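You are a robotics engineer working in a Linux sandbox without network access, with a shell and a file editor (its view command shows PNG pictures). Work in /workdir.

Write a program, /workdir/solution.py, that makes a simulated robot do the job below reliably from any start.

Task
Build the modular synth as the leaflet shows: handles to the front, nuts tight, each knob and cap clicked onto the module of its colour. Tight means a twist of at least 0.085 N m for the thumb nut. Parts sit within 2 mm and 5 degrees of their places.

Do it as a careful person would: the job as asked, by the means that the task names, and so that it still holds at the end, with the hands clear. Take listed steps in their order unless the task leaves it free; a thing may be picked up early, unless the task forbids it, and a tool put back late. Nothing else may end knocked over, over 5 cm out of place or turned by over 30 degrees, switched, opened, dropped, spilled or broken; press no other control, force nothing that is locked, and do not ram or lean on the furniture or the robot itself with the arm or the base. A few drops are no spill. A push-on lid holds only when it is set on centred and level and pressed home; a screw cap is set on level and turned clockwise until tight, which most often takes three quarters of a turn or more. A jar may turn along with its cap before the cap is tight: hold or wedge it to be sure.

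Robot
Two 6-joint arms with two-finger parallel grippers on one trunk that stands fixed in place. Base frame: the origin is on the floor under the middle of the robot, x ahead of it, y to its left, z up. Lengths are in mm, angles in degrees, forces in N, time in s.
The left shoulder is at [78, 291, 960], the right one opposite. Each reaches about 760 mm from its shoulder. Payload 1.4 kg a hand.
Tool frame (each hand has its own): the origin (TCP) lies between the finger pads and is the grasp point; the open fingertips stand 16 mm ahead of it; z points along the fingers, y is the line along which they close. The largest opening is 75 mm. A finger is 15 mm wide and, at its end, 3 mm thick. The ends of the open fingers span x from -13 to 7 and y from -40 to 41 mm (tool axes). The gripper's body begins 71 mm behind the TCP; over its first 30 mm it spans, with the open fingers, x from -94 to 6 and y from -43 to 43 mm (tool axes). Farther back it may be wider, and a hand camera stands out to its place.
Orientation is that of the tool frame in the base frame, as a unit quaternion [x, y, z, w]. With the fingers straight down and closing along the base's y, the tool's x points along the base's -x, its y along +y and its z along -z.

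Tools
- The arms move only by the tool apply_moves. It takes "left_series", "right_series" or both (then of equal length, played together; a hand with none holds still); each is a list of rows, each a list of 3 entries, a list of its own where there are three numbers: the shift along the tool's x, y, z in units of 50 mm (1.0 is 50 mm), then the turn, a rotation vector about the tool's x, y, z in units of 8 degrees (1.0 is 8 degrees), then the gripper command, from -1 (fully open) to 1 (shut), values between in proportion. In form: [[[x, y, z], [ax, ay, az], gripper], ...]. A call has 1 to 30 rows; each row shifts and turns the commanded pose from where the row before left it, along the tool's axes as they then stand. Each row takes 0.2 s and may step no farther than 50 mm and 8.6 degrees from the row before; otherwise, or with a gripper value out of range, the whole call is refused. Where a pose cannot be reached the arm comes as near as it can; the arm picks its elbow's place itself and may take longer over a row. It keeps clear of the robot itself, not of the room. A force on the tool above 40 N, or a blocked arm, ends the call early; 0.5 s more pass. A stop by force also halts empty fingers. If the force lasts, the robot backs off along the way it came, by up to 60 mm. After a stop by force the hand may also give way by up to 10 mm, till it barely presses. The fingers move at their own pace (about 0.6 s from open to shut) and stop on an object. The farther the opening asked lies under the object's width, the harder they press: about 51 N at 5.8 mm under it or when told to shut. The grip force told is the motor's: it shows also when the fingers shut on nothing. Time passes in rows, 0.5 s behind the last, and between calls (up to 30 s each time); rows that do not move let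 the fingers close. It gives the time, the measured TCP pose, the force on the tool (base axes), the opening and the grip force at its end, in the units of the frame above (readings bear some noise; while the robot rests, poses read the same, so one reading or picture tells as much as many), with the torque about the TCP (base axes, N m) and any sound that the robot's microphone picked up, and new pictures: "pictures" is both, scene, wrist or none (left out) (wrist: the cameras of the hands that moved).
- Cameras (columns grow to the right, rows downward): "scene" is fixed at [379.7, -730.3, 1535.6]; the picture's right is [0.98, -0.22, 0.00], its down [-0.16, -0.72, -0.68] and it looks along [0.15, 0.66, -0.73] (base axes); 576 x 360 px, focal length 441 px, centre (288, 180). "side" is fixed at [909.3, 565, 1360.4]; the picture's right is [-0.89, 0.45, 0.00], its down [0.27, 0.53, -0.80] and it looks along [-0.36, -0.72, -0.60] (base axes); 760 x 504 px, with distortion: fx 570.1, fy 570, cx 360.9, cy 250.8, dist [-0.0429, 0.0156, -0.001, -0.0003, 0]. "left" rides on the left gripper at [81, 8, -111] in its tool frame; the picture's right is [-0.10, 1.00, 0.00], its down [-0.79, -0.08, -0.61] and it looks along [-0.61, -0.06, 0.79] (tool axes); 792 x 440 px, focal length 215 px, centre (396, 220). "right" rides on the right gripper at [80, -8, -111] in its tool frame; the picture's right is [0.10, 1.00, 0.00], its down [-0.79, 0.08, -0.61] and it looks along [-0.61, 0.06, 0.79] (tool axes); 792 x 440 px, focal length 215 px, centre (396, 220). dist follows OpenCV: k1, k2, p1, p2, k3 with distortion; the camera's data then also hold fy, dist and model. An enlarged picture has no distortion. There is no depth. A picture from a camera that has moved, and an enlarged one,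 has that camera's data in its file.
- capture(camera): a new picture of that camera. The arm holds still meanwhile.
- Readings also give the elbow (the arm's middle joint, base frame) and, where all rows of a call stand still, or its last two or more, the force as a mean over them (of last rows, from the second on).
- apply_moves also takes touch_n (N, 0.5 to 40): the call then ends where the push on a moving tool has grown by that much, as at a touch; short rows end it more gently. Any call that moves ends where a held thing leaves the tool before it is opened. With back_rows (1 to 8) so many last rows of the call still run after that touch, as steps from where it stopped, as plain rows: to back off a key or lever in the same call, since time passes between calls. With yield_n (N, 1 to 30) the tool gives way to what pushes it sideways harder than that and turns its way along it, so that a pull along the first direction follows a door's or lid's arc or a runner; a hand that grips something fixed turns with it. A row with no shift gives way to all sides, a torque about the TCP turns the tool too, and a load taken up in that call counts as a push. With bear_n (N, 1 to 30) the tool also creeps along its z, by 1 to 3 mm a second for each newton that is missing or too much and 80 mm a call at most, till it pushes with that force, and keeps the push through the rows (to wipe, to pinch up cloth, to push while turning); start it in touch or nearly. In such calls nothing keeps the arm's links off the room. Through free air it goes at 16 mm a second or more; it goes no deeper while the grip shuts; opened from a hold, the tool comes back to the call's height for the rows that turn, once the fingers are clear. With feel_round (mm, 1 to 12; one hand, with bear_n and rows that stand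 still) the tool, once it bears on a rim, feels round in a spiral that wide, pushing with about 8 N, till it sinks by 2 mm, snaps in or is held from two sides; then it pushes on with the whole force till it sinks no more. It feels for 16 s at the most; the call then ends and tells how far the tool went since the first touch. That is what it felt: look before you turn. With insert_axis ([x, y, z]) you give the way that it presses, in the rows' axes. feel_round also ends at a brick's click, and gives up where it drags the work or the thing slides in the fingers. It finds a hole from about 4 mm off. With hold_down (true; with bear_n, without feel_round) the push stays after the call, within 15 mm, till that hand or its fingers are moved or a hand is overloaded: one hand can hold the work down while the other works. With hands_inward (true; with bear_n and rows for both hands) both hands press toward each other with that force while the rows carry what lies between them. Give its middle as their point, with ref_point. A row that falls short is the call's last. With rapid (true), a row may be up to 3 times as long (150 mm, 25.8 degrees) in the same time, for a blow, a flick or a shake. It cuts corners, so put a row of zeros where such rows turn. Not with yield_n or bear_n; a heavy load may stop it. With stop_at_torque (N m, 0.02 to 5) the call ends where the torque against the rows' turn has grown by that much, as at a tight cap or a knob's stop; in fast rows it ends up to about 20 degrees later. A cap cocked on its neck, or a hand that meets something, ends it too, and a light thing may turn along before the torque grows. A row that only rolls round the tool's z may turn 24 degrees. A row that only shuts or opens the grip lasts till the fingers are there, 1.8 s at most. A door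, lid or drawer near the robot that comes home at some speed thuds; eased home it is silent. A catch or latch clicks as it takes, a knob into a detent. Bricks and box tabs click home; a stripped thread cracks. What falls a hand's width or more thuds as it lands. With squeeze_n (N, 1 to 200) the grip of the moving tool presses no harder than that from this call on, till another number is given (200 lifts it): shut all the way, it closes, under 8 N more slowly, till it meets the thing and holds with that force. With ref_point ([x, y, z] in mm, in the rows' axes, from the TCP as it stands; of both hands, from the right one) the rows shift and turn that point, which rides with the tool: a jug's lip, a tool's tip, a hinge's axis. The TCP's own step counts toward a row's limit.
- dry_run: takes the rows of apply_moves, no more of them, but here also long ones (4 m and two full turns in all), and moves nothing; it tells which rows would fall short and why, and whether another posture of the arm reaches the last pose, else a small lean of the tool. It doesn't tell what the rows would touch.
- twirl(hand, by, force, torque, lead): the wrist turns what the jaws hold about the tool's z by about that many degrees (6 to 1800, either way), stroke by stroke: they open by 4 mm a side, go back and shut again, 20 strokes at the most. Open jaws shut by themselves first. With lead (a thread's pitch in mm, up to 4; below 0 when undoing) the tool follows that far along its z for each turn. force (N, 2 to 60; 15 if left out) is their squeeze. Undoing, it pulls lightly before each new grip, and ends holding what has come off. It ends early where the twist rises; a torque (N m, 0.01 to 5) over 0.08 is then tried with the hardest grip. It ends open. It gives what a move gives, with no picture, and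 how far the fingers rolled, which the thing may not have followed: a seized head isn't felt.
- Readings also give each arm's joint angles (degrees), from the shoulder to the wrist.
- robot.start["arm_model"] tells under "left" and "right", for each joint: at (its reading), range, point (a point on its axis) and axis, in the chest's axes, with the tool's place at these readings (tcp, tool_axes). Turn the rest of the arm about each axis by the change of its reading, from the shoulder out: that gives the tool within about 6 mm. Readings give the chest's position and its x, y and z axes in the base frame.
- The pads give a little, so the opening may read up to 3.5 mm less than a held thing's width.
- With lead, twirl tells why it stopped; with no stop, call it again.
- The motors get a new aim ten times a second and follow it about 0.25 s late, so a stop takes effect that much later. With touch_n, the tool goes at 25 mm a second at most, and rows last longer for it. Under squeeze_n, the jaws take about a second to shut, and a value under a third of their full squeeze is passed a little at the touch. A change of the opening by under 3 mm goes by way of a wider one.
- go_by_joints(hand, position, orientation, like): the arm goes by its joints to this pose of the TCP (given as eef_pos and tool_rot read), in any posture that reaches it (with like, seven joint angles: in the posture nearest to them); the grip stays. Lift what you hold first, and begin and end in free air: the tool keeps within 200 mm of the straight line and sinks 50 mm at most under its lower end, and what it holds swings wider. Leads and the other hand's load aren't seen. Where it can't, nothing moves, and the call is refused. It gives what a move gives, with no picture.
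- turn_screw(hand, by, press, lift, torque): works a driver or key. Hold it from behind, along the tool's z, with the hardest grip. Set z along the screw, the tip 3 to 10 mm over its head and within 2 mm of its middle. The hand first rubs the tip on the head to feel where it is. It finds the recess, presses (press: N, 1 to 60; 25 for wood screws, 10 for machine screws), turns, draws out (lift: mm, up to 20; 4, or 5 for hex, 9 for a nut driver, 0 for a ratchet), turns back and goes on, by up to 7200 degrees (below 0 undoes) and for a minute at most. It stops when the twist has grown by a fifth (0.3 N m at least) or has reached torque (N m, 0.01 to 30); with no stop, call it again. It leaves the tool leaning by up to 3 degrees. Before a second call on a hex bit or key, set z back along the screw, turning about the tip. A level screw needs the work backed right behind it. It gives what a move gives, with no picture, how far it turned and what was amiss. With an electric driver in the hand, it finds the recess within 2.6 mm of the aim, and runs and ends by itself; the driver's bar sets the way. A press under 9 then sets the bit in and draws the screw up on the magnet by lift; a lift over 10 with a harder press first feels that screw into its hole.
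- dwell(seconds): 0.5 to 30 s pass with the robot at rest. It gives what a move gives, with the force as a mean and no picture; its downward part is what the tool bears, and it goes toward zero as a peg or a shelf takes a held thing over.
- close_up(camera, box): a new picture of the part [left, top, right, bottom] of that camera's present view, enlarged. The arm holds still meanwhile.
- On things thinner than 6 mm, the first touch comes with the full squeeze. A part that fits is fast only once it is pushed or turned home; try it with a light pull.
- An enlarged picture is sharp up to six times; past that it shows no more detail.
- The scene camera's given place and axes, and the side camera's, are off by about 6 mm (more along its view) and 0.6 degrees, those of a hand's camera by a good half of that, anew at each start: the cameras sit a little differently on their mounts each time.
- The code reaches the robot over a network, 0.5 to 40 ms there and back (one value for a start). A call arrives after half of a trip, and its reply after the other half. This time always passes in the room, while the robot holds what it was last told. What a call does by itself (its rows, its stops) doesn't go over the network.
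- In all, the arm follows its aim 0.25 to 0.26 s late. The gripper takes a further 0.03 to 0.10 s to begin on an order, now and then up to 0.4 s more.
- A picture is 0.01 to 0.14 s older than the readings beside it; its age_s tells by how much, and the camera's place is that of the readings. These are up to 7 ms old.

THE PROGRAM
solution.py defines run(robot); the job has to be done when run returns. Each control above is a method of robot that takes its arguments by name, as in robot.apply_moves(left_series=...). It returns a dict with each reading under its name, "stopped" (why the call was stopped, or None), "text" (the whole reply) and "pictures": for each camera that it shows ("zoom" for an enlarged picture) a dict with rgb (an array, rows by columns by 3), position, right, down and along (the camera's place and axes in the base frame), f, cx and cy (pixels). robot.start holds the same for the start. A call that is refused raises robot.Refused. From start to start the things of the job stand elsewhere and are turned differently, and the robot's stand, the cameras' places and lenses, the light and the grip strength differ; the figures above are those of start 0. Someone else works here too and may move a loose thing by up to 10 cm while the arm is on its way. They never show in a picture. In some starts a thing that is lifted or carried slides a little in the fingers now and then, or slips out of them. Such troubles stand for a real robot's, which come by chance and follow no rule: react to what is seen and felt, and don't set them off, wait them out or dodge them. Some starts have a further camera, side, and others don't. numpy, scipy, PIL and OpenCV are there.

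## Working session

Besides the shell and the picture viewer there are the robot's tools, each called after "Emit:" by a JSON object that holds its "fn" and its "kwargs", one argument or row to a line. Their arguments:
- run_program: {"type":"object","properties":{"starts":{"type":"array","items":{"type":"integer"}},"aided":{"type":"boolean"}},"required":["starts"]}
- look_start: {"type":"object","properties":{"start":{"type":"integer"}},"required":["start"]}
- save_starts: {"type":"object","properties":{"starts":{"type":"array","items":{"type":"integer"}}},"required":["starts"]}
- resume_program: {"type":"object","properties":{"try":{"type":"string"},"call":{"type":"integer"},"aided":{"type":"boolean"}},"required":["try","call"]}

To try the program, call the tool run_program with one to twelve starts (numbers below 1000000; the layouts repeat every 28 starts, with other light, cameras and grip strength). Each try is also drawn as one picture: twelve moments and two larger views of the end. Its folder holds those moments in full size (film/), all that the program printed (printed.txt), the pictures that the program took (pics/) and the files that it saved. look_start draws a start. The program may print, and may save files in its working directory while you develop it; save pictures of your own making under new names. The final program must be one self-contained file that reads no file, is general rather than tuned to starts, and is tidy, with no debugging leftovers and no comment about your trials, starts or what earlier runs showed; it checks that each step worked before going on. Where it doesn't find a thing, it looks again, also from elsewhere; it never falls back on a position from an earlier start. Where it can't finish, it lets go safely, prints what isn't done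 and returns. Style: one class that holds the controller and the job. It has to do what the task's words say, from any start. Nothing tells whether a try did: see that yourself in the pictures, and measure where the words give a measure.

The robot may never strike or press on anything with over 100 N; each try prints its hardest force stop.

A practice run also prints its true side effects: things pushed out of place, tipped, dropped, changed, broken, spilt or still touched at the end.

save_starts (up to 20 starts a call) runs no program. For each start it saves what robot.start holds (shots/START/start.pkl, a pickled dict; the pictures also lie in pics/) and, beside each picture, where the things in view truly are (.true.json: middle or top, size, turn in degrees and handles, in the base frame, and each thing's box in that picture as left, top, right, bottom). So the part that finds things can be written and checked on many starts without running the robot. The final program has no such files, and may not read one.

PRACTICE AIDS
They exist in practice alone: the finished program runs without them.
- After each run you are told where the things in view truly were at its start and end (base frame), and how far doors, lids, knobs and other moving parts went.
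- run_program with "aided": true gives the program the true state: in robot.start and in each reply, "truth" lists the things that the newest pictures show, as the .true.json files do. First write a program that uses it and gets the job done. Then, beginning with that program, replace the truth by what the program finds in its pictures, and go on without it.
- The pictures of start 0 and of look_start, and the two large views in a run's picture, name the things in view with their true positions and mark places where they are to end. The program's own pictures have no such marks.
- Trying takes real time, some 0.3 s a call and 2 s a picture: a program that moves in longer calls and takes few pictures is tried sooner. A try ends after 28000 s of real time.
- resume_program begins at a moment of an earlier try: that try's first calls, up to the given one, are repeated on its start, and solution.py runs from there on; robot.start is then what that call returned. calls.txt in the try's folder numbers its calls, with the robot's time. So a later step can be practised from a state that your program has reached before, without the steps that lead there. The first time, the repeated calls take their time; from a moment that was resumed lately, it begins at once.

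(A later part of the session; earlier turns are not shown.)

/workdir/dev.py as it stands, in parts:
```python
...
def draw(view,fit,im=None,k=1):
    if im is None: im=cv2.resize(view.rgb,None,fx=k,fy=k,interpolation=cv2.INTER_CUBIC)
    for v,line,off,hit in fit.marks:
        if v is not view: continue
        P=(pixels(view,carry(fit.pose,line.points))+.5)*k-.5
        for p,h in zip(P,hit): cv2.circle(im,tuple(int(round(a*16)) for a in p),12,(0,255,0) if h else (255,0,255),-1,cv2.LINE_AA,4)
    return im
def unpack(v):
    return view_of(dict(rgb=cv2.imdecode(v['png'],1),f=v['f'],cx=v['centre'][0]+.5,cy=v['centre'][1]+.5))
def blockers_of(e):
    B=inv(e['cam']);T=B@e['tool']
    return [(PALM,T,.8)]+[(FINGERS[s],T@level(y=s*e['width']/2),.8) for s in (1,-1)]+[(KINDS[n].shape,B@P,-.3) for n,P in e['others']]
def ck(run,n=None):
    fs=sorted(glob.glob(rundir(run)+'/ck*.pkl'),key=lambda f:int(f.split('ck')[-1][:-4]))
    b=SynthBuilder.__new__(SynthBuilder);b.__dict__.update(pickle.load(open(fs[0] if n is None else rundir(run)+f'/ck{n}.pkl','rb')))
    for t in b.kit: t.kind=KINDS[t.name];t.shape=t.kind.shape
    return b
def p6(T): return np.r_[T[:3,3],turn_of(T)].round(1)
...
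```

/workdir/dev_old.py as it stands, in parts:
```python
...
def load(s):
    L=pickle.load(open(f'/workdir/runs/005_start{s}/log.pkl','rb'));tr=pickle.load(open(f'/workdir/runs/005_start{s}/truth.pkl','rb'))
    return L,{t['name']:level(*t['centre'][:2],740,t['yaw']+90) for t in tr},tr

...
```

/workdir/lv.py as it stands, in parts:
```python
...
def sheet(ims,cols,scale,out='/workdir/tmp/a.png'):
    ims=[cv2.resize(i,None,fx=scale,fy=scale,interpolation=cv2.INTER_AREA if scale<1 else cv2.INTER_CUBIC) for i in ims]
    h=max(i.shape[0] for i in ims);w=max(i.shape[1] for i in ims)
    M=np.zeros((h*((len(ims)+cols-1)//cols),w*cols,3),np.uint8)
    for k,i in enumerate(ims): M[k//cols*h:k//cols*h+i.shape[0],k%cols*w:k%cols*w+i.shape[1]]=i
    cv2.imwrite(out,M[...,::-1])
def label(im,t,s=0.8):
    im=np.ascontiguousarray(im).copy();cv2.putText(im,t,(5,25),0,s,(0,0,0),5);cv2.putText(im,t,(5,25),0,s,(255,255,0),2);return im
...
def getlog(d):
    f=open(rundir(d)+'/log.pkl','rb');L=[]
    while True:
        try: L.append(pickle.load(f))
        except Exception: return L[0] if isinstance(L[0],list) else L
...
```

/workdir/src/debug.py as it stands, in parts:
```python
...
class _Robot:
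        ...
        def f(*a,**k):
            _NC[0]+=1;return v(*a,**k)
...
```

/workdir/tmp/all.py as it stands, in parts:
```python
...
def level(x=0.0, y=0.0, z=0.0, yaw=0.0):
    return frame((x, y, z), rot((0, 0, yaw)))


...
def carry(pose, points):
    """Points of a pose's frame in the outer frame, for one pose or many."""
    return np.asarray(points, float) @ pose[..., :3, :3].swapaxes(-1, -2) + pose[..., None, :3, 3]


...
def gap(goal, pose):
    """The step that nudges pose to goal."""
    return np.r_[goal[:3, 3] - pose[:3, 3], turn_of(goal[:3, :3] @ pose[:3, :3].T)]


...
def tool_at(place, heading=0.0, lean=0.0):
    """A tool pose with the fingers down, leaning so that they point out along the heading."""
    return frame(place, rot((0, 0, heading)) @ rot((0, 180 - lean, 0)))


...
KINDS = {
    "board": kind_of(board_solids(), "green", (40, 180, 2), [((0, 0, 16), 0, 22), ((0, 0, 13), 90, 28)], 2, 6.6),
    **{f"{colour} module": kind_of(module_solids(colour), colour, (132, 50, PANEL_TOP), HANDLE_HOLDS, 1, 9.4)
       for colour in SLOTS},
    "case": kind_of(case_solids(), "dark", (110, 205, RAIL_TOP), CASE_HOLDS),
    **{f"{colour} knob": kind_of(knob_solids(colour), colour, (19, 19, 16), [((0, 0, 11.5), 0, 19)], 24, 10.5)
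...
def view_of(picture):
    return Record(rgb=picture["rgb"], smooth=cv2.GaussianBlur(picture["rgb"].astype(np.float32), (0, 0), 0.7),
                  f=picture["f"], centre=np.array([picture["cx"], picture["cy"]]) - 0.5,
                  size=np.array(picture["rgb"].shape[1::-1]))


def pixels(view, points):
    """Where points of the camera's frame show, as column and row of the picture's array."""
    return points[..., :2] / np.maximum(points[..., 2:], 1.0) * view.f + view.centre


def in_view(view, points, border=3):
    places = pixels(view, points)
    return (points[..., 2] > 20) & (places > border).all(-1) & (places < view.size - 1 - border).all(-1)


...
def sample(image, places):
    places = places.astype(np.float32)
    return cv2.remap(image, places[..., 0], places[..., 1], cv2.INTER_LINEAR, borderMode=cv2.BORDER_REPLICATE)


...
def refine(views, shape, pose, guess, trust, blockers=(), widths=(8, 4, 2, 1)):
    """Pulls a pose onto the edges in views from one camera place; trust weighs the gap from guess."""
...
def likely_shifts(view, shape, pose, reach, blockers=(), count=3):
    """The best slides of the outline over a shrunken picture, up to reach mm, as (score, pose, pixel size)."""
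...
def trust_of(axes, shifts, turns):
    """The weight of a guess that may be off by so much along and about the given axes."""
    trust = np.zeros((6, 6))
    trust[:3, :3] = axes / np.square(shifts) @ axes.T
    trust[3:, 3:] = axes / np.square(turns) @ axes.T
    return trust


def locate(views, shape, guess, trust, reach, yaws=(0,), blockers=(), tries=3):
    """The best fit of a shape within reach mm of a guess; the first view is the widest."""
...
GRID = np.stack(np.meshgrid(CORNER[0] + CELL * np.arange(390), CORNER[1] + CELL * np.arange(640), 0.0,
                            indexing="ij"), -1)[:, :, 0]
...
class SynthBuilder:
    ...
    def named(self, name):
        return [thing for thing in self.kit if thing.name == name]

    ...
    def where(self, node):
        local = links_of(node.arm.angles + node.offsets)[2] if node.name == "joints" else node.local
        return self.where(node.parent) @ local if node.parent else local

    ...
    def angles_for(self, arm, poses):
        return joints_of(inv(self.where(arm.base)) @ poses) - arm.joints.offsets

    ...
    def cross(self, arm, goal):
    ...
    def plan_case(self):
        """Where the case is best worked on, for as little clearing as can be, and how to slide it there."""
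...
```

View /workdir/tmp/a.png

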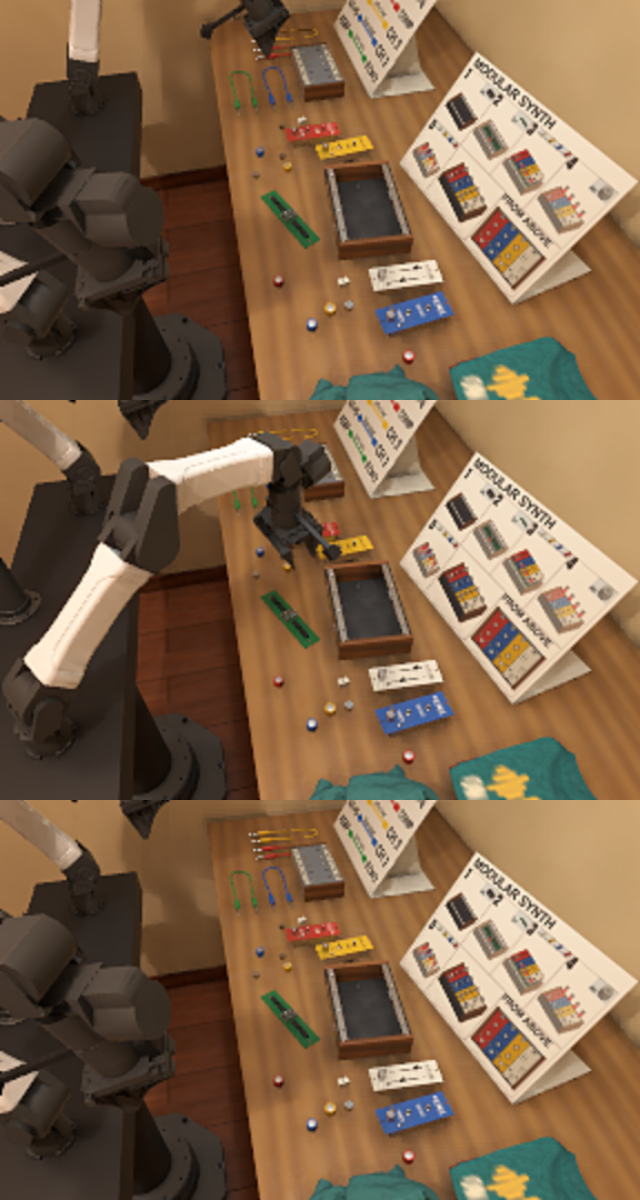

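```bash
cd /workdir && python - <<'E'
exec(open('dev.py').read())
L=getlog('020_start0');b=ck('020_start0',111);e=L[85];cam=e['cam'];th=b.named('board')[0];g=inv(cam)@b.where(th)
ims=[];cams={}
for n in (130,133):
    d=json.load(open(f'runs/020_start0/pics/{n}_zoom.json'));d['rgb']=cv2.imread(f'runs/020_start0/pics/{n}_zoom.png')[...,::-1].copy();v=view_of(d)
    fit=locate([v],th.shape,g,trust_of(np.eye(3),[40,40,40],[20,20,20]),70,(-4,0,4),blockers_of(e)[:3])
    c=b.where(th)@inv(fit.pose);print(n,fit.share,gap(c,cam));cams[n]=c,v
    P=carry(inv(c),GRID[50:280,200:480]+[0,0,736.7]);im=sample(v.rgb,pixels(v,P))*in_view(v,P)[...,None];ims.append(label(im[::-1,::-1],str(n)))
sheet(ims,2,2)
E
```

```text
130 0.900899251412306 [-21.   -13.71 -25.13  -3.71   5.29   0.11]
133 0.8753187308526449 [-6.68 -2.95 -8.78 -1.59  1.59  0.05]
```

View /workdir/tmp/a.png

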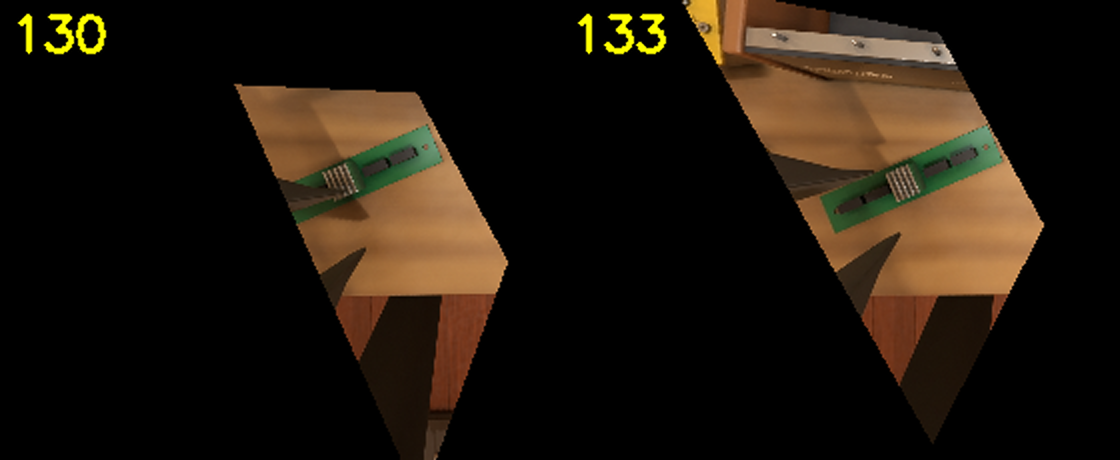

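```bash
cd /workdir && python - <<'E'
exec(open('dev.py').read())
L=getlog('020_start0');b=ck('020_start0',111);e=L[85];cam=e['cam'];th=b.named('board')[0];g=inv(cam)@b.where(th);arm=b.arms[1]
for n in (130,131,132,133,135):
    d=json.load(open(f'runs/020_start0/pics/{n}_zoom.json'));d['rgb']=cv2.imread(f'runs/020_start0/pics/{n}_zoom.png')[...,::-1].copy();v=view_of(d)
    fit=locate([v],th.shape,g,trust_of(np.eye(3),[40,40,40],[20,20,20]),70,(-4,0,4),blockers_of(e)[:3])
    c=b.where(th)@inv(fit.pose);print(n,round(fit.share,2),b.angles_for(arm,c@inv(arm.camera.local)))
pc=b.plan_case()
goal=tool_at((480.5,-34,799.8),113.2,12)
def send(arm,aims,rest=0,**k):
    print(len(aims));print(np.array(aims))
b.send=send
b.cross(arm,goal)
E
```

```text
130 0.9 [32.96 57.78 63.61 65.59 10.32 77.79]
131 0.89 [32.96 58.24 61.8  65.82 10.36 77.78]
132 0.87 [33.09 58.61 59.9  66.3  10.08 77.61]
133 0.88 [33.13 58.43 58.39 65.86 10.07 77.57]
135 0.89 [32.99 58.35 58.17 65.75 10.39 77.71]
34
[[-6.43 25.37 86.69 46.95 -2.6  -4.93]
 [-6.43 25.37 86.69 46.95 -2.6  -4.93]
 [-4.69 27.41 84.47 48.23 -2.12 -1.96]
 [-3.28 28.85 82.25 49.52 -1.63  1.01]
 [-1.88 30.28 80.03 50.81 -1.15  3.98]
 [-0.48 31.72 77.82 52.1  -0.66  6.94]
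 [ 0.92 33.15 75.6  53.39 -0.18  9.91]
 [ 2.32 34.58 73.39 54.67  0.31 12.87]
 [ 3.73 36.01 71.17 55.96  0.79 15.84]
 [ 5.13 37.44 68.96 57.25  1.28 18.81]
 [ 6.53 38.87 66.76 58.53  1.76 21.77]
 [ 7.93 40.3  64.55 59.81  2.25 24.74]
 [ 9.33 41.73 62.35 61.1   2.74 27.71]
 [10.73 43.16 60.15 62.38  3.23 30.68]
 [12.13 44.58 57.95 63.66  3.71 33.64]
 [13.53 46.01 55.76 64.94  4.2  36.61]
 [14.93 47.43 53.57 66.22  4.69 39.58]
 [16.33 48.85 51.39 67.49  5.18 42.55]
 [17.73 50.26 49.21 68.77  5.66 45.51]
 [19.13 51.67 47.04 70.03  6.15 48.48]
 [20.53 53.08 44.88 71.3   6.64 51.45]
 [21.93 54.49 42.73 72.56  7.13 54.42]
 [23.33 55.88 40.59 73.82  7.62 57.39]
 [24.73 57.27 38.46 75.06  8.11 60.36]
 [26.13 58.65 36.36 76.3   8.59 63.32]
 [27.53 60.02 34.29 77.52  9.08 66.29]
 [28.93 61.37 32.25 78.73  9.57 69.26]
 [30.33 62.69 30.26 79.91 10.06 72.23]
 [31.73 63.99 28.33 81.06 10.55 75.2 ]
 [33.12 65.23 26.51 82.15 11.03 78.17]
 [33.12 65.23 26.51 82.15 11.03 78.17]
 [33.13 60.21 41.45 73.66 11.03 78.17]
 [33.13 58.9  49.88 69.43 11.03 78.16]
 [33.13 58.92 56.   66.19 11.03 78.16]]
```

```bash
cd /workdir
grep -l "blue module" runs/020_start*/o.txt; awk '/MOUNT red module/{p=1} p{print} /doesn.t go/{exit}' runs/020_start3/o.txt | grep -v "spot" | cut -c1-170 | sed -n 1,110p
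```

```text
runs/020_start0/o.txt
runs/020_start2/o.txt
runs/020_start3/o.txt
292 === MOUNT red module [ 0.  76.5]
292 PLAN red module [542. 303.] 0.0 left [495. 302. 785.] h1 l12 rest None
297   #147 l red module  sh 0.94 n 410 sur 1.8 d [-0.3 -1.6  1.7  0.1 -0.  -0.2]
299   #148 l red module  sh 0.95 n 441 sur 2.6 d [-1.1  1.5 -0.8  0.1  0.2  0.2]
300   #149 l red module  sh 0.95 n 439 sur 0.8 d [ 0.2  0.4  0.3  0.1 -0.   0.1]
301   #150 l red module  sh 0.94 n 391 sur 0.6 d [-0.1  0.4  0.   0.   0.1  0. ]
302 grasped red module l [495. 302. 785.] h1 l12 F [0.2, -0.9, 3.5] Tz -0.03 w 13.2 elb 81.0
302    in hand [ 1.  -0.5 -0.   0.1 -0.   0.1]
303   #151 l red module  sh 0.92 n 325 sur 0.5 d [-0.2  0.2  0.2  0.5  0.   0.5]
308   #152 l case  sh 0.84 n 913 sur 1.7 d [ 1.8  0.9  0.2 -0.1 -0.4  0.3]
308   #153 l red module  sh 0.93 n 351 sur 0.2 d [-0.   0.   0.   0.2 -0.1 -0. ]
309   #154 l case  sh 0.85 n 959 sur 2.7 d [-1.6 -1.  -0.9  0.1  0.2 -0.2]
311   #155 l case  sh 0.94 n 2596 sur 0.2 d [ 0.1 -0.2 -0.   0.   0.  -0. ]
311   #156 l red module  sh 0.94 n 356 sur 0.2 d [-0.1 -0.   0.  -0.   0.  -0. ]
316 lowered 0.6 [-0.9  0.3] l [397. 102. 813.] h-17 l12 F [-3.9, 3.3, 5.4] Tz 0.06 w 13.2 elb 96.0
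316   #157 l case  sh 0.95 n 2591 sur 1.0 d [-0.2 -0.1 -0.8 -0.   0.1 -0. ]
316   #158 l red module  sh 0.92 n 340 sur 0.6 d [ 0.2 -0.2 -0.2 -0.1 -0.1 -0. ]
316    misfit [0.6 1.3]
321   #159 l case  sh 0.79 n 832 sur 1.1 d [ 0.4 -0.5  0.7 -0.  -0.2 -0. ]
321   #160 l red module  sh 0.96 n 456 sur 0.2 d [ 0.  -0.1 -0.1 -0.1  0.2 -0.1]
321    misfit [0.6 1.2]
321    misfit [0.6 1.2]
321 CHECKPOINT call 308 real 357
321 === MOUNT blue module [ 0.  25.5]
321 PLAN blue module [ 585. -245.] 0.2 right [ 540. -260.  785.] h107 l12 rest None
337   #161 r blue module  sh 0.88 n 600 sur 1.3 d [-0.5 -1.1 -0.  -0.6 -0.3 -0.2]
338   #162 r blue module  sh 0.85 n 560 sur 1.4 d [-0.1 -0.7  0.1 -0.1  0.2  0.3]
340   #163 r blue module  sh 0.96 n 639 sur 2.5 d [ 0.7 -0.8  1.4  0.3 -0.  -0.3]
341   #164 r blue module  sh 0.96 n 606 sur 1.7 d [-0.9 -0.4 -0.7  0.2  0.2 -0. ]
342 grasped blue module r [ 540. -261.  786.] h107 l12 F [0.2, 1.4, 3.6] Tz 0.05 w 11.3 elb 60.0
342    in hand [-0.2 -0.   0.2 -0.1  0.   0.2]
343   #165 r blue module  sh 0.97 n 538 sur 1.0 d [ 0.1 -0.8 -0.   0.1 -0.  -0.1]
349   #166 r case  sh 0.78 n 863 sur 5.6 d [-1.9 -9.9  1.2 -0.1  0.3 -0.2]
349   #167 r blue module  sh 0.94 n 545 sur 0.3 d [-0.  -0.1 -0.  -0.1 -0.  -0. ]
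351   #168 r case  sh 0.78 n 837 sur 3.8 d [-1.1 -2.4  0.9  0.4  0.2 -0.1]
352   #169 r case  sh 0.79 n 861 sur 2.4 d [-0.1 -1.4  0.8  0.2  0.   0.1]
354   #170 r case  sh 0.80 n 826 sur 2.5 d [-1.  -1.  -1.   0.1  0.4  0.1]
355   #171 r case  sh 0.79 n 842 sur 2.0 d [-0.4 -0.7  0.3  0.3  0.  -0.1]
355   #172 r blue module  sh 0.94 n 544 sur 0.5 d [-0.1 -0.   0.2  0.2  0.1  0.1]
359 lowered 5.7 [-0.6 -0. ] r [381.  43. 819.] h74 l12 F [2.7, 2.1, 10.6] Tz -0.01 w 11.3 elb 68.0
359   #173 r case  sh 0.80 n 853 sur 2.5 d [-1.9 -0.1 -1.1  0.2  0.4  0.1]
359   #174 r blue module  sh 0.93 n 538 sur 2.8 d [ 0.6 -0.3  0.8 -0.  -1.  -0.3]
359    misfit [2.2 9. ]
363   #175 r case  sh 0.76 n 847 sur 3.0 d [ 1.2 -0.7  1.9  0.3 -0.1 -0.2]
365   #176 r case  sh 0.78 n 801 sur 2.0 d [-0.4 -1.2 -0.6 -0.   0.2 -0. ]
366   #177 r case  sh 0.78 n 836 sur 1.7 d [-0.1 -0.   0.9  0.2 -0.1  0. ]
366   #178 r blue module  sh 0.95 n 545 sur 0.5 d [-0.2 -0.1  0.2  0.1  0.  -0. ]
370 lowered 5.0 [ 1.2 -0.3] r [381.  42. 819.] h74 l12 F [2.1, 1.9, 12.7] Tz -0.04 w 11.4 elb 68.0
370   #179 r case  sh 0.81 n 857 sur 2.6 d [-1.5 -0.7 -1.7  0.1  0.4 -0. ]
370   #180 r blue module  sh 0.92 n 530 sur 1.4 d [ 0.3 -0.1  0.4 -0.1 -0.5 -0.1]
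370    misfit [2.7 8.9]
374   #181 r case  sh 0.75 n 812 sur 1.7 d [ 0.7  0.1  1.2  0.1 -0.1 -0.1]
375   #182 r case  sh 0.79 n 808 sur 1.4 d [-0.6 -0.5 -0.3  0.   0.2  0.1]
375   #183 r blue module  sh 0.94 n 542 sur 0.5 d [-0.2 -0.1  0.1 -0.1  0.1  0. ]
381 lowered 5.6 [ 1.4 -0.6] r [380.  40. 820.] h74 l12 F [-2.2, -1.5, 9.2] Tz -0.01 w 11.4 elb 68.0
381   #184 r case  sh 0.81 n 854 sur 2.1 d [-0.7 -0.5 -1.2  0.2  0.4 -0.1]
381   #185 r blue module  sh 0.93 n 535 sur 1.5 d [ 0.3 -0.1  0.6 -0.  -0.4 -0. ]
381    misfit [1.1 9. ]
384   #186 r case  sh 0.76 n 827 sur 1.2 d [ 0.7  0.3  0.8  0.1 -0.1 -0. ]
386   #187 r case  sh 0.78 n 833 sur 0.9 d [-0.5 -0.6  0.2  0.   0.  -0. ]
386   #188 r blue module  sh 0.93 n 533 sur 1.1 d [-0.3  0.1 -0.2  0.2  0.3  0. ]
390 lowered 5.9 [ 1.5 -0.3] r [381.  40. 820.] h74 l12 F [-1.3, -0.4, 8.6] Tz -0.01 w 11.6 elb 67.0
390   #189 r case  sh 0.80 n 844 sur 1.7 d [-0.6 -0.1 -1.   0.2  0.3 -0.1]
390   #190 r blue module  sh 0.93 n 534 sur 1.5 d [ 0.3 -0.2  0.6 -0.1 -0.4  0. ]
390    misfit [1.1 9.1]
394   #191 r case  sh 0.59 n 640 sur 2.0 d [ 0.7  0.8  1.   0.2 -0.3 -0. ]
396   #192 r case  sh 0.78 n 829 sur 1.4 d [ 0.1 -1.1 -0.1 -0.   0.   0.1]
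397   #193 r case  sh 0.75 n 814 sur 2.4 d [0.3 1.  1.  0.2 0.  0. ]
398   #194 r case  sh 0.77 n 825 sur 1.4 d [-0.4  0.3  0.7  0.  -0.1  0.1]
398   #195 r blue module  sh 0.95 n 546 sur 1.3 d [-0.3  0.1 -0.4  0.   0.4 -0. ]
403 lowered 5.1 [1.9 1. ] r [381.  42. 819.] h74 l12 F [0.5, 3.8, 9.6] Tz -0.07 w 11.6 elb 67.0
403   #196 r case  sh 0.78 n 757 sur 2.3 d [-0.5 -0.5 -1.6  0.1  0.4 -0.1]
403   #197 r blue module  sh 0.93 n 533 sur 2.2 d [ 0.6 -0.   0.6 -0.  -0.7  0.1]
403    misfit [2.4 8.8]
407   #198 r case  sh 0.74 n 824 sur 1.1 d [ 0.4  0.1  0.9  0.  -0.1  0.1]
408   #199 r case  sh 0.78 n 838 sur 0.6 d [-0.  -0.4 -0.1  0.1  0.   0. ]
410   #200 r case  sh 0.77 n 830 sur 2.8 d [ 0.2  0.9  1.5  0.2 -0.1 -0. ]
410   #201 r blue module  sh 0.93 n 530 sur 1.8 d [-0.5  0.2 -0.5  0.2  0.6  0.1]
415 lowered 5.0 [1.5 0.3] r [381.  40. 819.] h74 l11 F [-0.3, 2.4, 12.8] Tz -0.07 w 11.6 elb 67.0
415   #202 r case  sh 0.79 n 843 sur 2.4 d [-0.7 -0.8 -1.8  0.1  0.4 -0. ]
415   #203 r blue module  sh 0.92 n 527 sur 1.6 d [ 0.5 -0.   0.4 -0.1 -0.5 -0. ]
415    misfit [1.8 9. ]
419   #204 r case  sh 0.73 n 807 sur 2.8 d [ 0.8  0.9  2.   0.1 -0.3 -0. ]
420   #205 r case  sh 0.78 n 840 sur 0.8 d [-0.3 -0.4  0.3 -0.   0.   0.1]
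422   #206 r case  sh 0.78 n 820 sur 1.2 d [-0.3 -0.5 -0.4  0.1  0.1 -0. ]
423   #207 r case  sh 0.75 n 818 sur 1.7 d [ 0.1  0.6  0.7  0.2 -0.1  0. ]
423   #208 r blue module  sh 0.93 n 534 sur 1.8 d [-0.6  0.  -0.2  0.2  0.6  0.1]
427 lowered 5.1 [ 1.2 -0.3] r [380.  39. 819.] h74 l12 F [1.7, 2.9, 11.2] Tz 0.01 w 11.6 elb 68.0
427   #209 r case  sh 0.78 n 758 sur 2.8 d [-0.4 -0.9 -1.8  0.   0.5 -0.2]
427   #210 r blue module  sh 0.91 n 523 sur 1.2 d [ 0.4  0.   0.2 -0.1 -0.4  0. ]
427    misfit [0.8 8.9]
430   #211 r case  sh 0.74 n 797 sur 1.8 d [ 0.6  0.8  1.3  0.  -0.1  0. ]
432   #212 r case  sh 0.78 n 826 sur 0.9 d [-0.4 -0.4  0.2 -0.1  0.   0. ]
433   #213 r case  sh 0.77 n 822 sur 1.1 d [ 0.2 -0.3 -0.3  0.2 -0.1  0. ]
433   #214 r blue module  sh 0.93 n 533 sur 1.1 d [-0.2  0.1 -0.3  0.   0.3  0. ]
438 lowered 6.5 [2.  0.2] r [381.  40. 821.] h74 l12 F [-2.8, -0.8, 6.7] Tz -0.03 w 11.5 elb 67.0
438   #215 r case  sh 0.78 n 830 sur 1.9 d [-1.2  0.  -1.   0.1  0.4 -0.1]
438   #216 r blue module  sh 0.94 n 538 sur 0.6 d [ 0.2  0.1 -0.   0.1 -0.2 -0. ]
438    misfit [1.7 9.1]
442   #217 r case  sh 0.73 n 810 sur 3.1 d [ 1.3  1.1  2.2  0.1 -0.2  0. ]
443   #218 r case  sh 0.76 n 807 sur 0.4 d [-0.1 -0.2  0.2 -0.   0.  -0. ]
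445   #219 r case  sh 0.78 n 823 sur 1.1 d [ 0.1 -0.6 -0.4  0.   0.   0.1]
445   #220 r blue module  sh 0.92 n 528 sur 1.7 d [-0.6 -0.4  0.3 -0.2  0.5  0.2]
447 lowered 6.3 [1.  0.1] r [380.  40. 820.] h74 l12 F [2.8, 4.2, 7.1] Tz 0.06 w 11.6 elb 68.0
447   #221 r case  sh 0.78 n 752 sur 1.8 d [-0.8  0.4 -0.9  0.2  0.3 -0.1]
447   #222 r blue module  sh 0.92 n 527 sur 2.1 d [ 0.7  0.2  0.3  0.  -0.7 -0.1]
447    misfit [0.7 9.1]
451   #223 r case  sh 0.77 n 832 sur 0.8 d [ 0.2 -0.   0.6 -0.   0.   0.2]
453   #224 r case  sh 0.78 n 833 sur 0.7 d [ 0.  -0.5  0.   0.  -0.1 -0.1]
453   #225 r blue module  sh 0.90 n 516 sur 1.9 d [-0.7 -0.1 -0.1  0.2  0.6  0.2]
```

```bash
cd /workdir && python lv.py 020_start3 2 0.75 209 210 221r 222r 157.0 158
```

```text
(no output)
```

View /workdir/tmp/a.png

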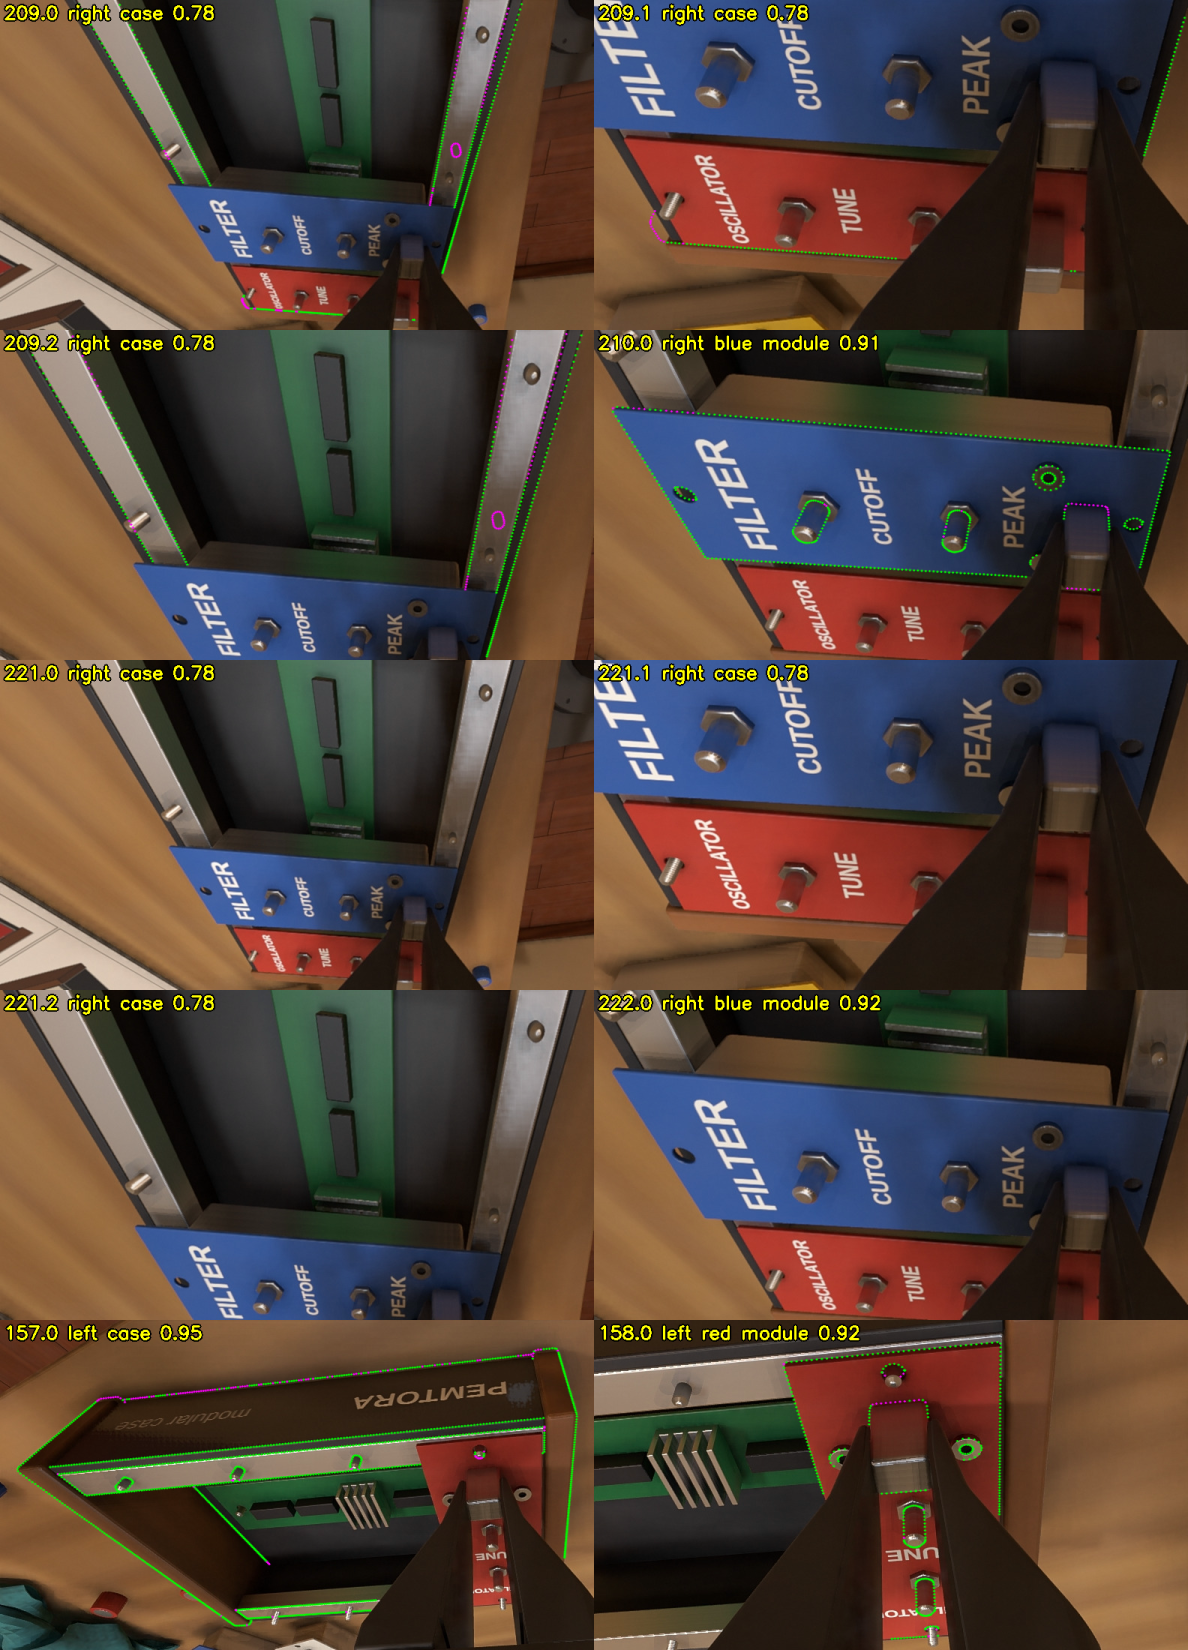

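```bash
cd /workdir && python - <<'E'
exec(open('dev.py').read())
L=getlog('020_start3');e=L[166];vs=[unpack(v) for v in e['views']];cam=e['cam'];sh=KINDS['case'].shape
print(np.sqrt(np.diag(e['S'])),[v.f for v in vs])
ims=[]
for dy in (-14,-10,-6,-3,0,3,6):
    g=e['guess']@level(y=dy)
    fit=refine(vs[:1],sh,g,g,inv(e['S']),blockers_of(e),(5,3,2,1.3))
    fit=refine(vs,sh,fit.pose,g,inv(e['S']),blockers_of(e),(3,1.5,1))
    print(dy,round(fit.share,2),round(fit.seen),gap(cam@fit.pose,cam@e['guess']))
    if dy in(-10,0): ims.append(draw(vs[0],fit))
print([(s[0],gap(cam@s[1],cam@e['guess'])[:3],s[2]) for s in likely_shifts(vs[0],sh,e['guess'],8,blockers_of(e))])
sheet(ims,2,.75)
E
```

```text
[2.01 1.54 1.67 0.3  0.6  0.54] [409.0, 1109.9, 600.3]
-14 0.79 867 [ -3.   -13.56   1.21   0.2    0.14  -0.23]
-10 0.79 869 [ -2.95 -13.41   1.21   0.07   0.18  -0.22]
-6 0.79 865 [ -2.9  -13.25   1.21  -0.05   0.2   -0.22]
-3 0.78 868 [ -1.98 -10.04   1.23   0.     0.23  -0.21]
0 0.78 862 [-1.93 -9.88  1.22 -0.11  0.25 -0.21]
3 0.81 933 [ 0.9   0.    1.28  0.17  0.3  -0.23]
6 0.81 937 [ 0.9   0.01  1.28  0.16  0.29 -0.23]
[(np.float64(0.6510428488254547), array([1.38, 0.18, 0.52]), 1.6160584856525475), (np.float64(0.4205951690673828), array([-0.59, -3.4 , -4.06]), 1.6160584856525475), (np.float64(0.4121055155992508), array([ 3.34, -4.14, -4.02]), 1.6160584856525475)]
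```

View /workdir/tmp/a.png

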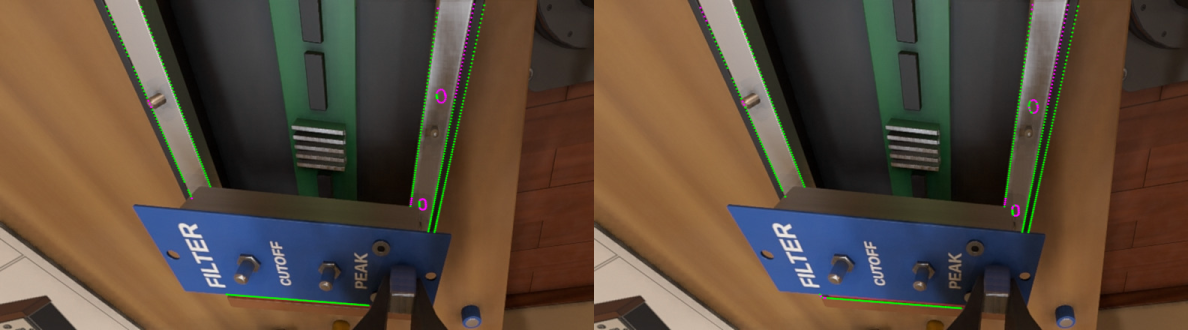

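```bash
cd /workdir && for s in 0 3; do grep -B1 -A6 "grasped case" runs/020_start$s/o.txt | cut -c1-200; grep "PLAN" runs/020_start$s/o.txt | head -12 | cut -c1-200; done; grep -A22 "MOUNT board" runs/020_start3/o.txt | head -40| cut -c1-170; python - <<'E'
exec(open('/workdir/dev.py').read())
for s,n in ((0,316),(3,None)):
    fs=sorted(int(f.split('ck')[-1][:-4]) for f in glob.glob(f'/workdir/runs/020_start{s}/ck*.pkl'));print(fs)
    for n in fs[:5]:
        b=ck(f'020_start{s}',n);print(n,p6(b.where(b.case)))
E
```

```text
364   #225 r case  sh 0.88 n 2994 sur 0.7 d [ 0.3 -0.1 -0.2  0.1 -0.   0. ]
366 grasped case r [ 595. -170.  788.] h-5 l24 F [-9.5, -3.0, 2.4] Tz 0.0 w 12.0 elb 52.0
366    in hand [ 0.5  0.3 -0.5 -0.2  0.1 -0. ]
366   #226 r case  sh 0.88 n 2904 sur 0.4 d [ 0.2  0.6 -0.1  0.1  0.1  0.1]
374   #227 r case  sh 0.58 n 1878 sur 3.9 d [ 1.2 -0.6 -0.8 -0.3  1.4 -0.7]
380   #228 r case  sh 0.91 n 3085 sur 0.5 d [ 0.1 -1.5  0.1  0.1  0.1 -0.5]
380 CHECKPOINT call 316 real 421
380 === MOUNT board [0. 0.]
105 PLAN CASE 21.4 [641.2 -63.4 736.6  -0.    0.1  -5.1] -> [446.  -40.  736.6  -0.    0.1  -5.1] ('right', '[ -33. -109.   53.] h-0 l24')
105 PLAN board [480. -33.] 5.5 right [481. -34. 758.] h113 l12 rest [ 424.  -316.   736.7    0.     0.    15. ]
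169 PLAN CASE 21.8 [639.  -63.8 736.2  -0.1   0.1  -5.2] -> [446.  -40.  736.2  -0.1   0.1  -5.2] ('right', '[ -33. -109.   53.] h-0 l24')
169 PLAN board [478. -34.] 5.5 right [478. -34. 760.] h23 l8 rest [292.  128.  736.3   0.    0.   90. ]
335 PLAN CASE 11.7 [637.1 -66.5 735.8  -0.1   0.1  -5.5] -> [446.  -40.  735.8  -0.1   0.1  -5.5] ('right', '[ -33. -109.   53.] h-0 l24')
239   #129 r case  sh 0.87 n 3015 sur 0.4 d [ 0.  -0.2 -0.2 -0.1  0.  -0. ]
241 grasped case r [516. -65. 789.] h-13 l16 F [-11.4, -6.6, 0.7] Tz 0.13 w 12.1 elb 53.0
241    in hand [ 0.4  0.4 -1.2 -0.2  0.1 -0.1]
241   #130 r case  sh 0.94 n 3171 sur 0.5 d [-0.3  0.5  0.1  0.1  0.2 -0. ]
248   #131 r case BAD sh 0.68 n 2316 sur 6.7 d [ 0.1  0.6 -2.7  0.4  2.6 -0.1]
248   #132 r case  sh 0.87 n 2943 sur 2.3 d [-2.  -0.2 -3.4  0.4  3.9 -0.5]
254   #133 r case  sh 0.85 n 2816 sur 1.5 d [ 2.6 -1.8  0.3 -0.1  0.2 -0.4]
254 CHECKPOINT call 233 real 288
141 PLAN CASE 24.1 [572.1  33.4 736.8   0.   -0.  -12.4] -> [398.   20.  736.8   0.   -0.  -12.4] ('right', '[ -32. -109.   53.] h-0 l16')
141 PLAN board [432.   7.] 5.1 left [431.   7. 761.] h5 l12 rest [436.  308.  736.9   0.    0.    0. ]
174 PLAN nut [363. 134.] 5.0 left [363. 135. 756.] h-30 l12 rest [316.  464.  736.5   0.    0.    0. ]
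199 PLAN nut [377. -32.] 5.0 right [377. -33. 757.] h60 l12 rest [ 508.  -172.   737.1    0.     0.     0. ]
254 PLAN board [436. 307.] 0.0 left [436. 307. 762.] h-0 l12 rest None
292 PLAN red module [542. 303.] 0.0 left [495. 302. 785.] h1 l12 rest None
321 PLAN blue module [ 585. -245.] 0.2 right [ 540. -260.  785.] h107 l12 rest None
254 === MOUNT board [0. 0.]
254 PLAN board [436. 307.] 0.0 left [436. 307. 762.] h-0 l12 rest None
268   #134 l board  sh 0.96 n 891 sur 0.9 d [-0.3  0.7 -0.4  0.1  0.5  0.1]
270   #135 l board  sh 0.95 n 883 sur 1.3 d [-0.6  0.4 -0.5  0.   0.5  0. ]
272   #136 l board  sh 0.94 n 815 sur 1.1 d [-0.  -0.3 -0.4 -0.   0.5 -0.1]
273 grasped board l [436. 309. 762.] h0 l12 F [-5.1, 0.3, 4.7] Tz -0.01 w 20.8 elb 103.0
273    in hand [ 0.6  1.1  0.1  0.  -0.2  0.3]
274   #137 l board  sh 0.81 n 659 sur 0.9 d [ 0.4  1.1 -0.2  0.   0.7  0.1]
279   #138 l case  sh 0.85 n 2459 sur 1.6 d [ 2.5 -1.1 -0.1 -0.  -0.3  0.2]
279   #139 l board  sh 0.72 n 619 sur 0.4 d [-0.  -0.   0.1 -0.1 -0.3  0. ]
281   #140 l case  sh 0.87 n 2490 sur 2.8 d [-0.7 -1.9  0.1 -0.  -0.1 -0.3]
283   #141 l case  sh 0.85 n 2464 sur 0.9 d [-0.3 -0.5  0.  -0.  -0.1 -0.1]
283   #142 l board  sh 0.94 n 807 sur 0.2 d [-0.   0.  -0.  -0.  -0.1  0. ]
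287 lowered 0.1 [-0.8  0. ] l [419.  15. 773.] h-16 l13 F [0.1, -0.4, 5.7] Tz 0.05 w 20.8 elb 74.0
287   #143 l case  sh 0.85 n 2426 sur 0.8 d [-0.3 -0.4 -0.4 -0.   0.1  0. ]
287   #144 l board  sh 0.80 n 680 sur 0.1 d [ 0.  -0.  -0.   0.   0.1 -0. ]
287    misfit [0.8 0.6]
292   #145 l case  sh 0.85 n 2443 sur 2.3 d [ 0.7 -1.2  1.4 -0.2 -0.3 -0. ]
292   #146 l board  sh 0.71 n 652 sur 0.6 d [-0.2  0.1  0.1  0.3  0.9  0.1]
292    misfit [0.9 0.7]
292    misfit [0.9 0.7]
292 CHECKPOINT call 273 real 326
292 === MOUNT red module [ 0.  76.5]
[111, 174, 285, 316, 412, 525, 621, 731, 827]
111 [641.2 -63.4 736.6  -0.    0.1  -5.1]
174 [639.  -63.8 736.2  -0.1   0.1  -5.2]
285 [637.1 -66.5 735.8  -0.1   0.1  -5.5]
316 [470.7 -47.4 736.1   0.    0.  -11. ]
412 [470.2 -49.1 735.8  -0.1  -0.1 -11.4]
[142, 233, 273, 308, 692, 863, 1083, 1275, 1500]
142 [572.1  33.4 736.8   0.   -0.  -12.4]
233 [420.   16.8 737.7  -0.    0.  -16.2]
273 [420.7  14.6 737.7  -0.   -0.  -16.2]
308 [420.8  14.5 737.6  -0.   -0.  -16.1]
692 [419.6  12.6 737.4   0.    0.  -16.3]
```

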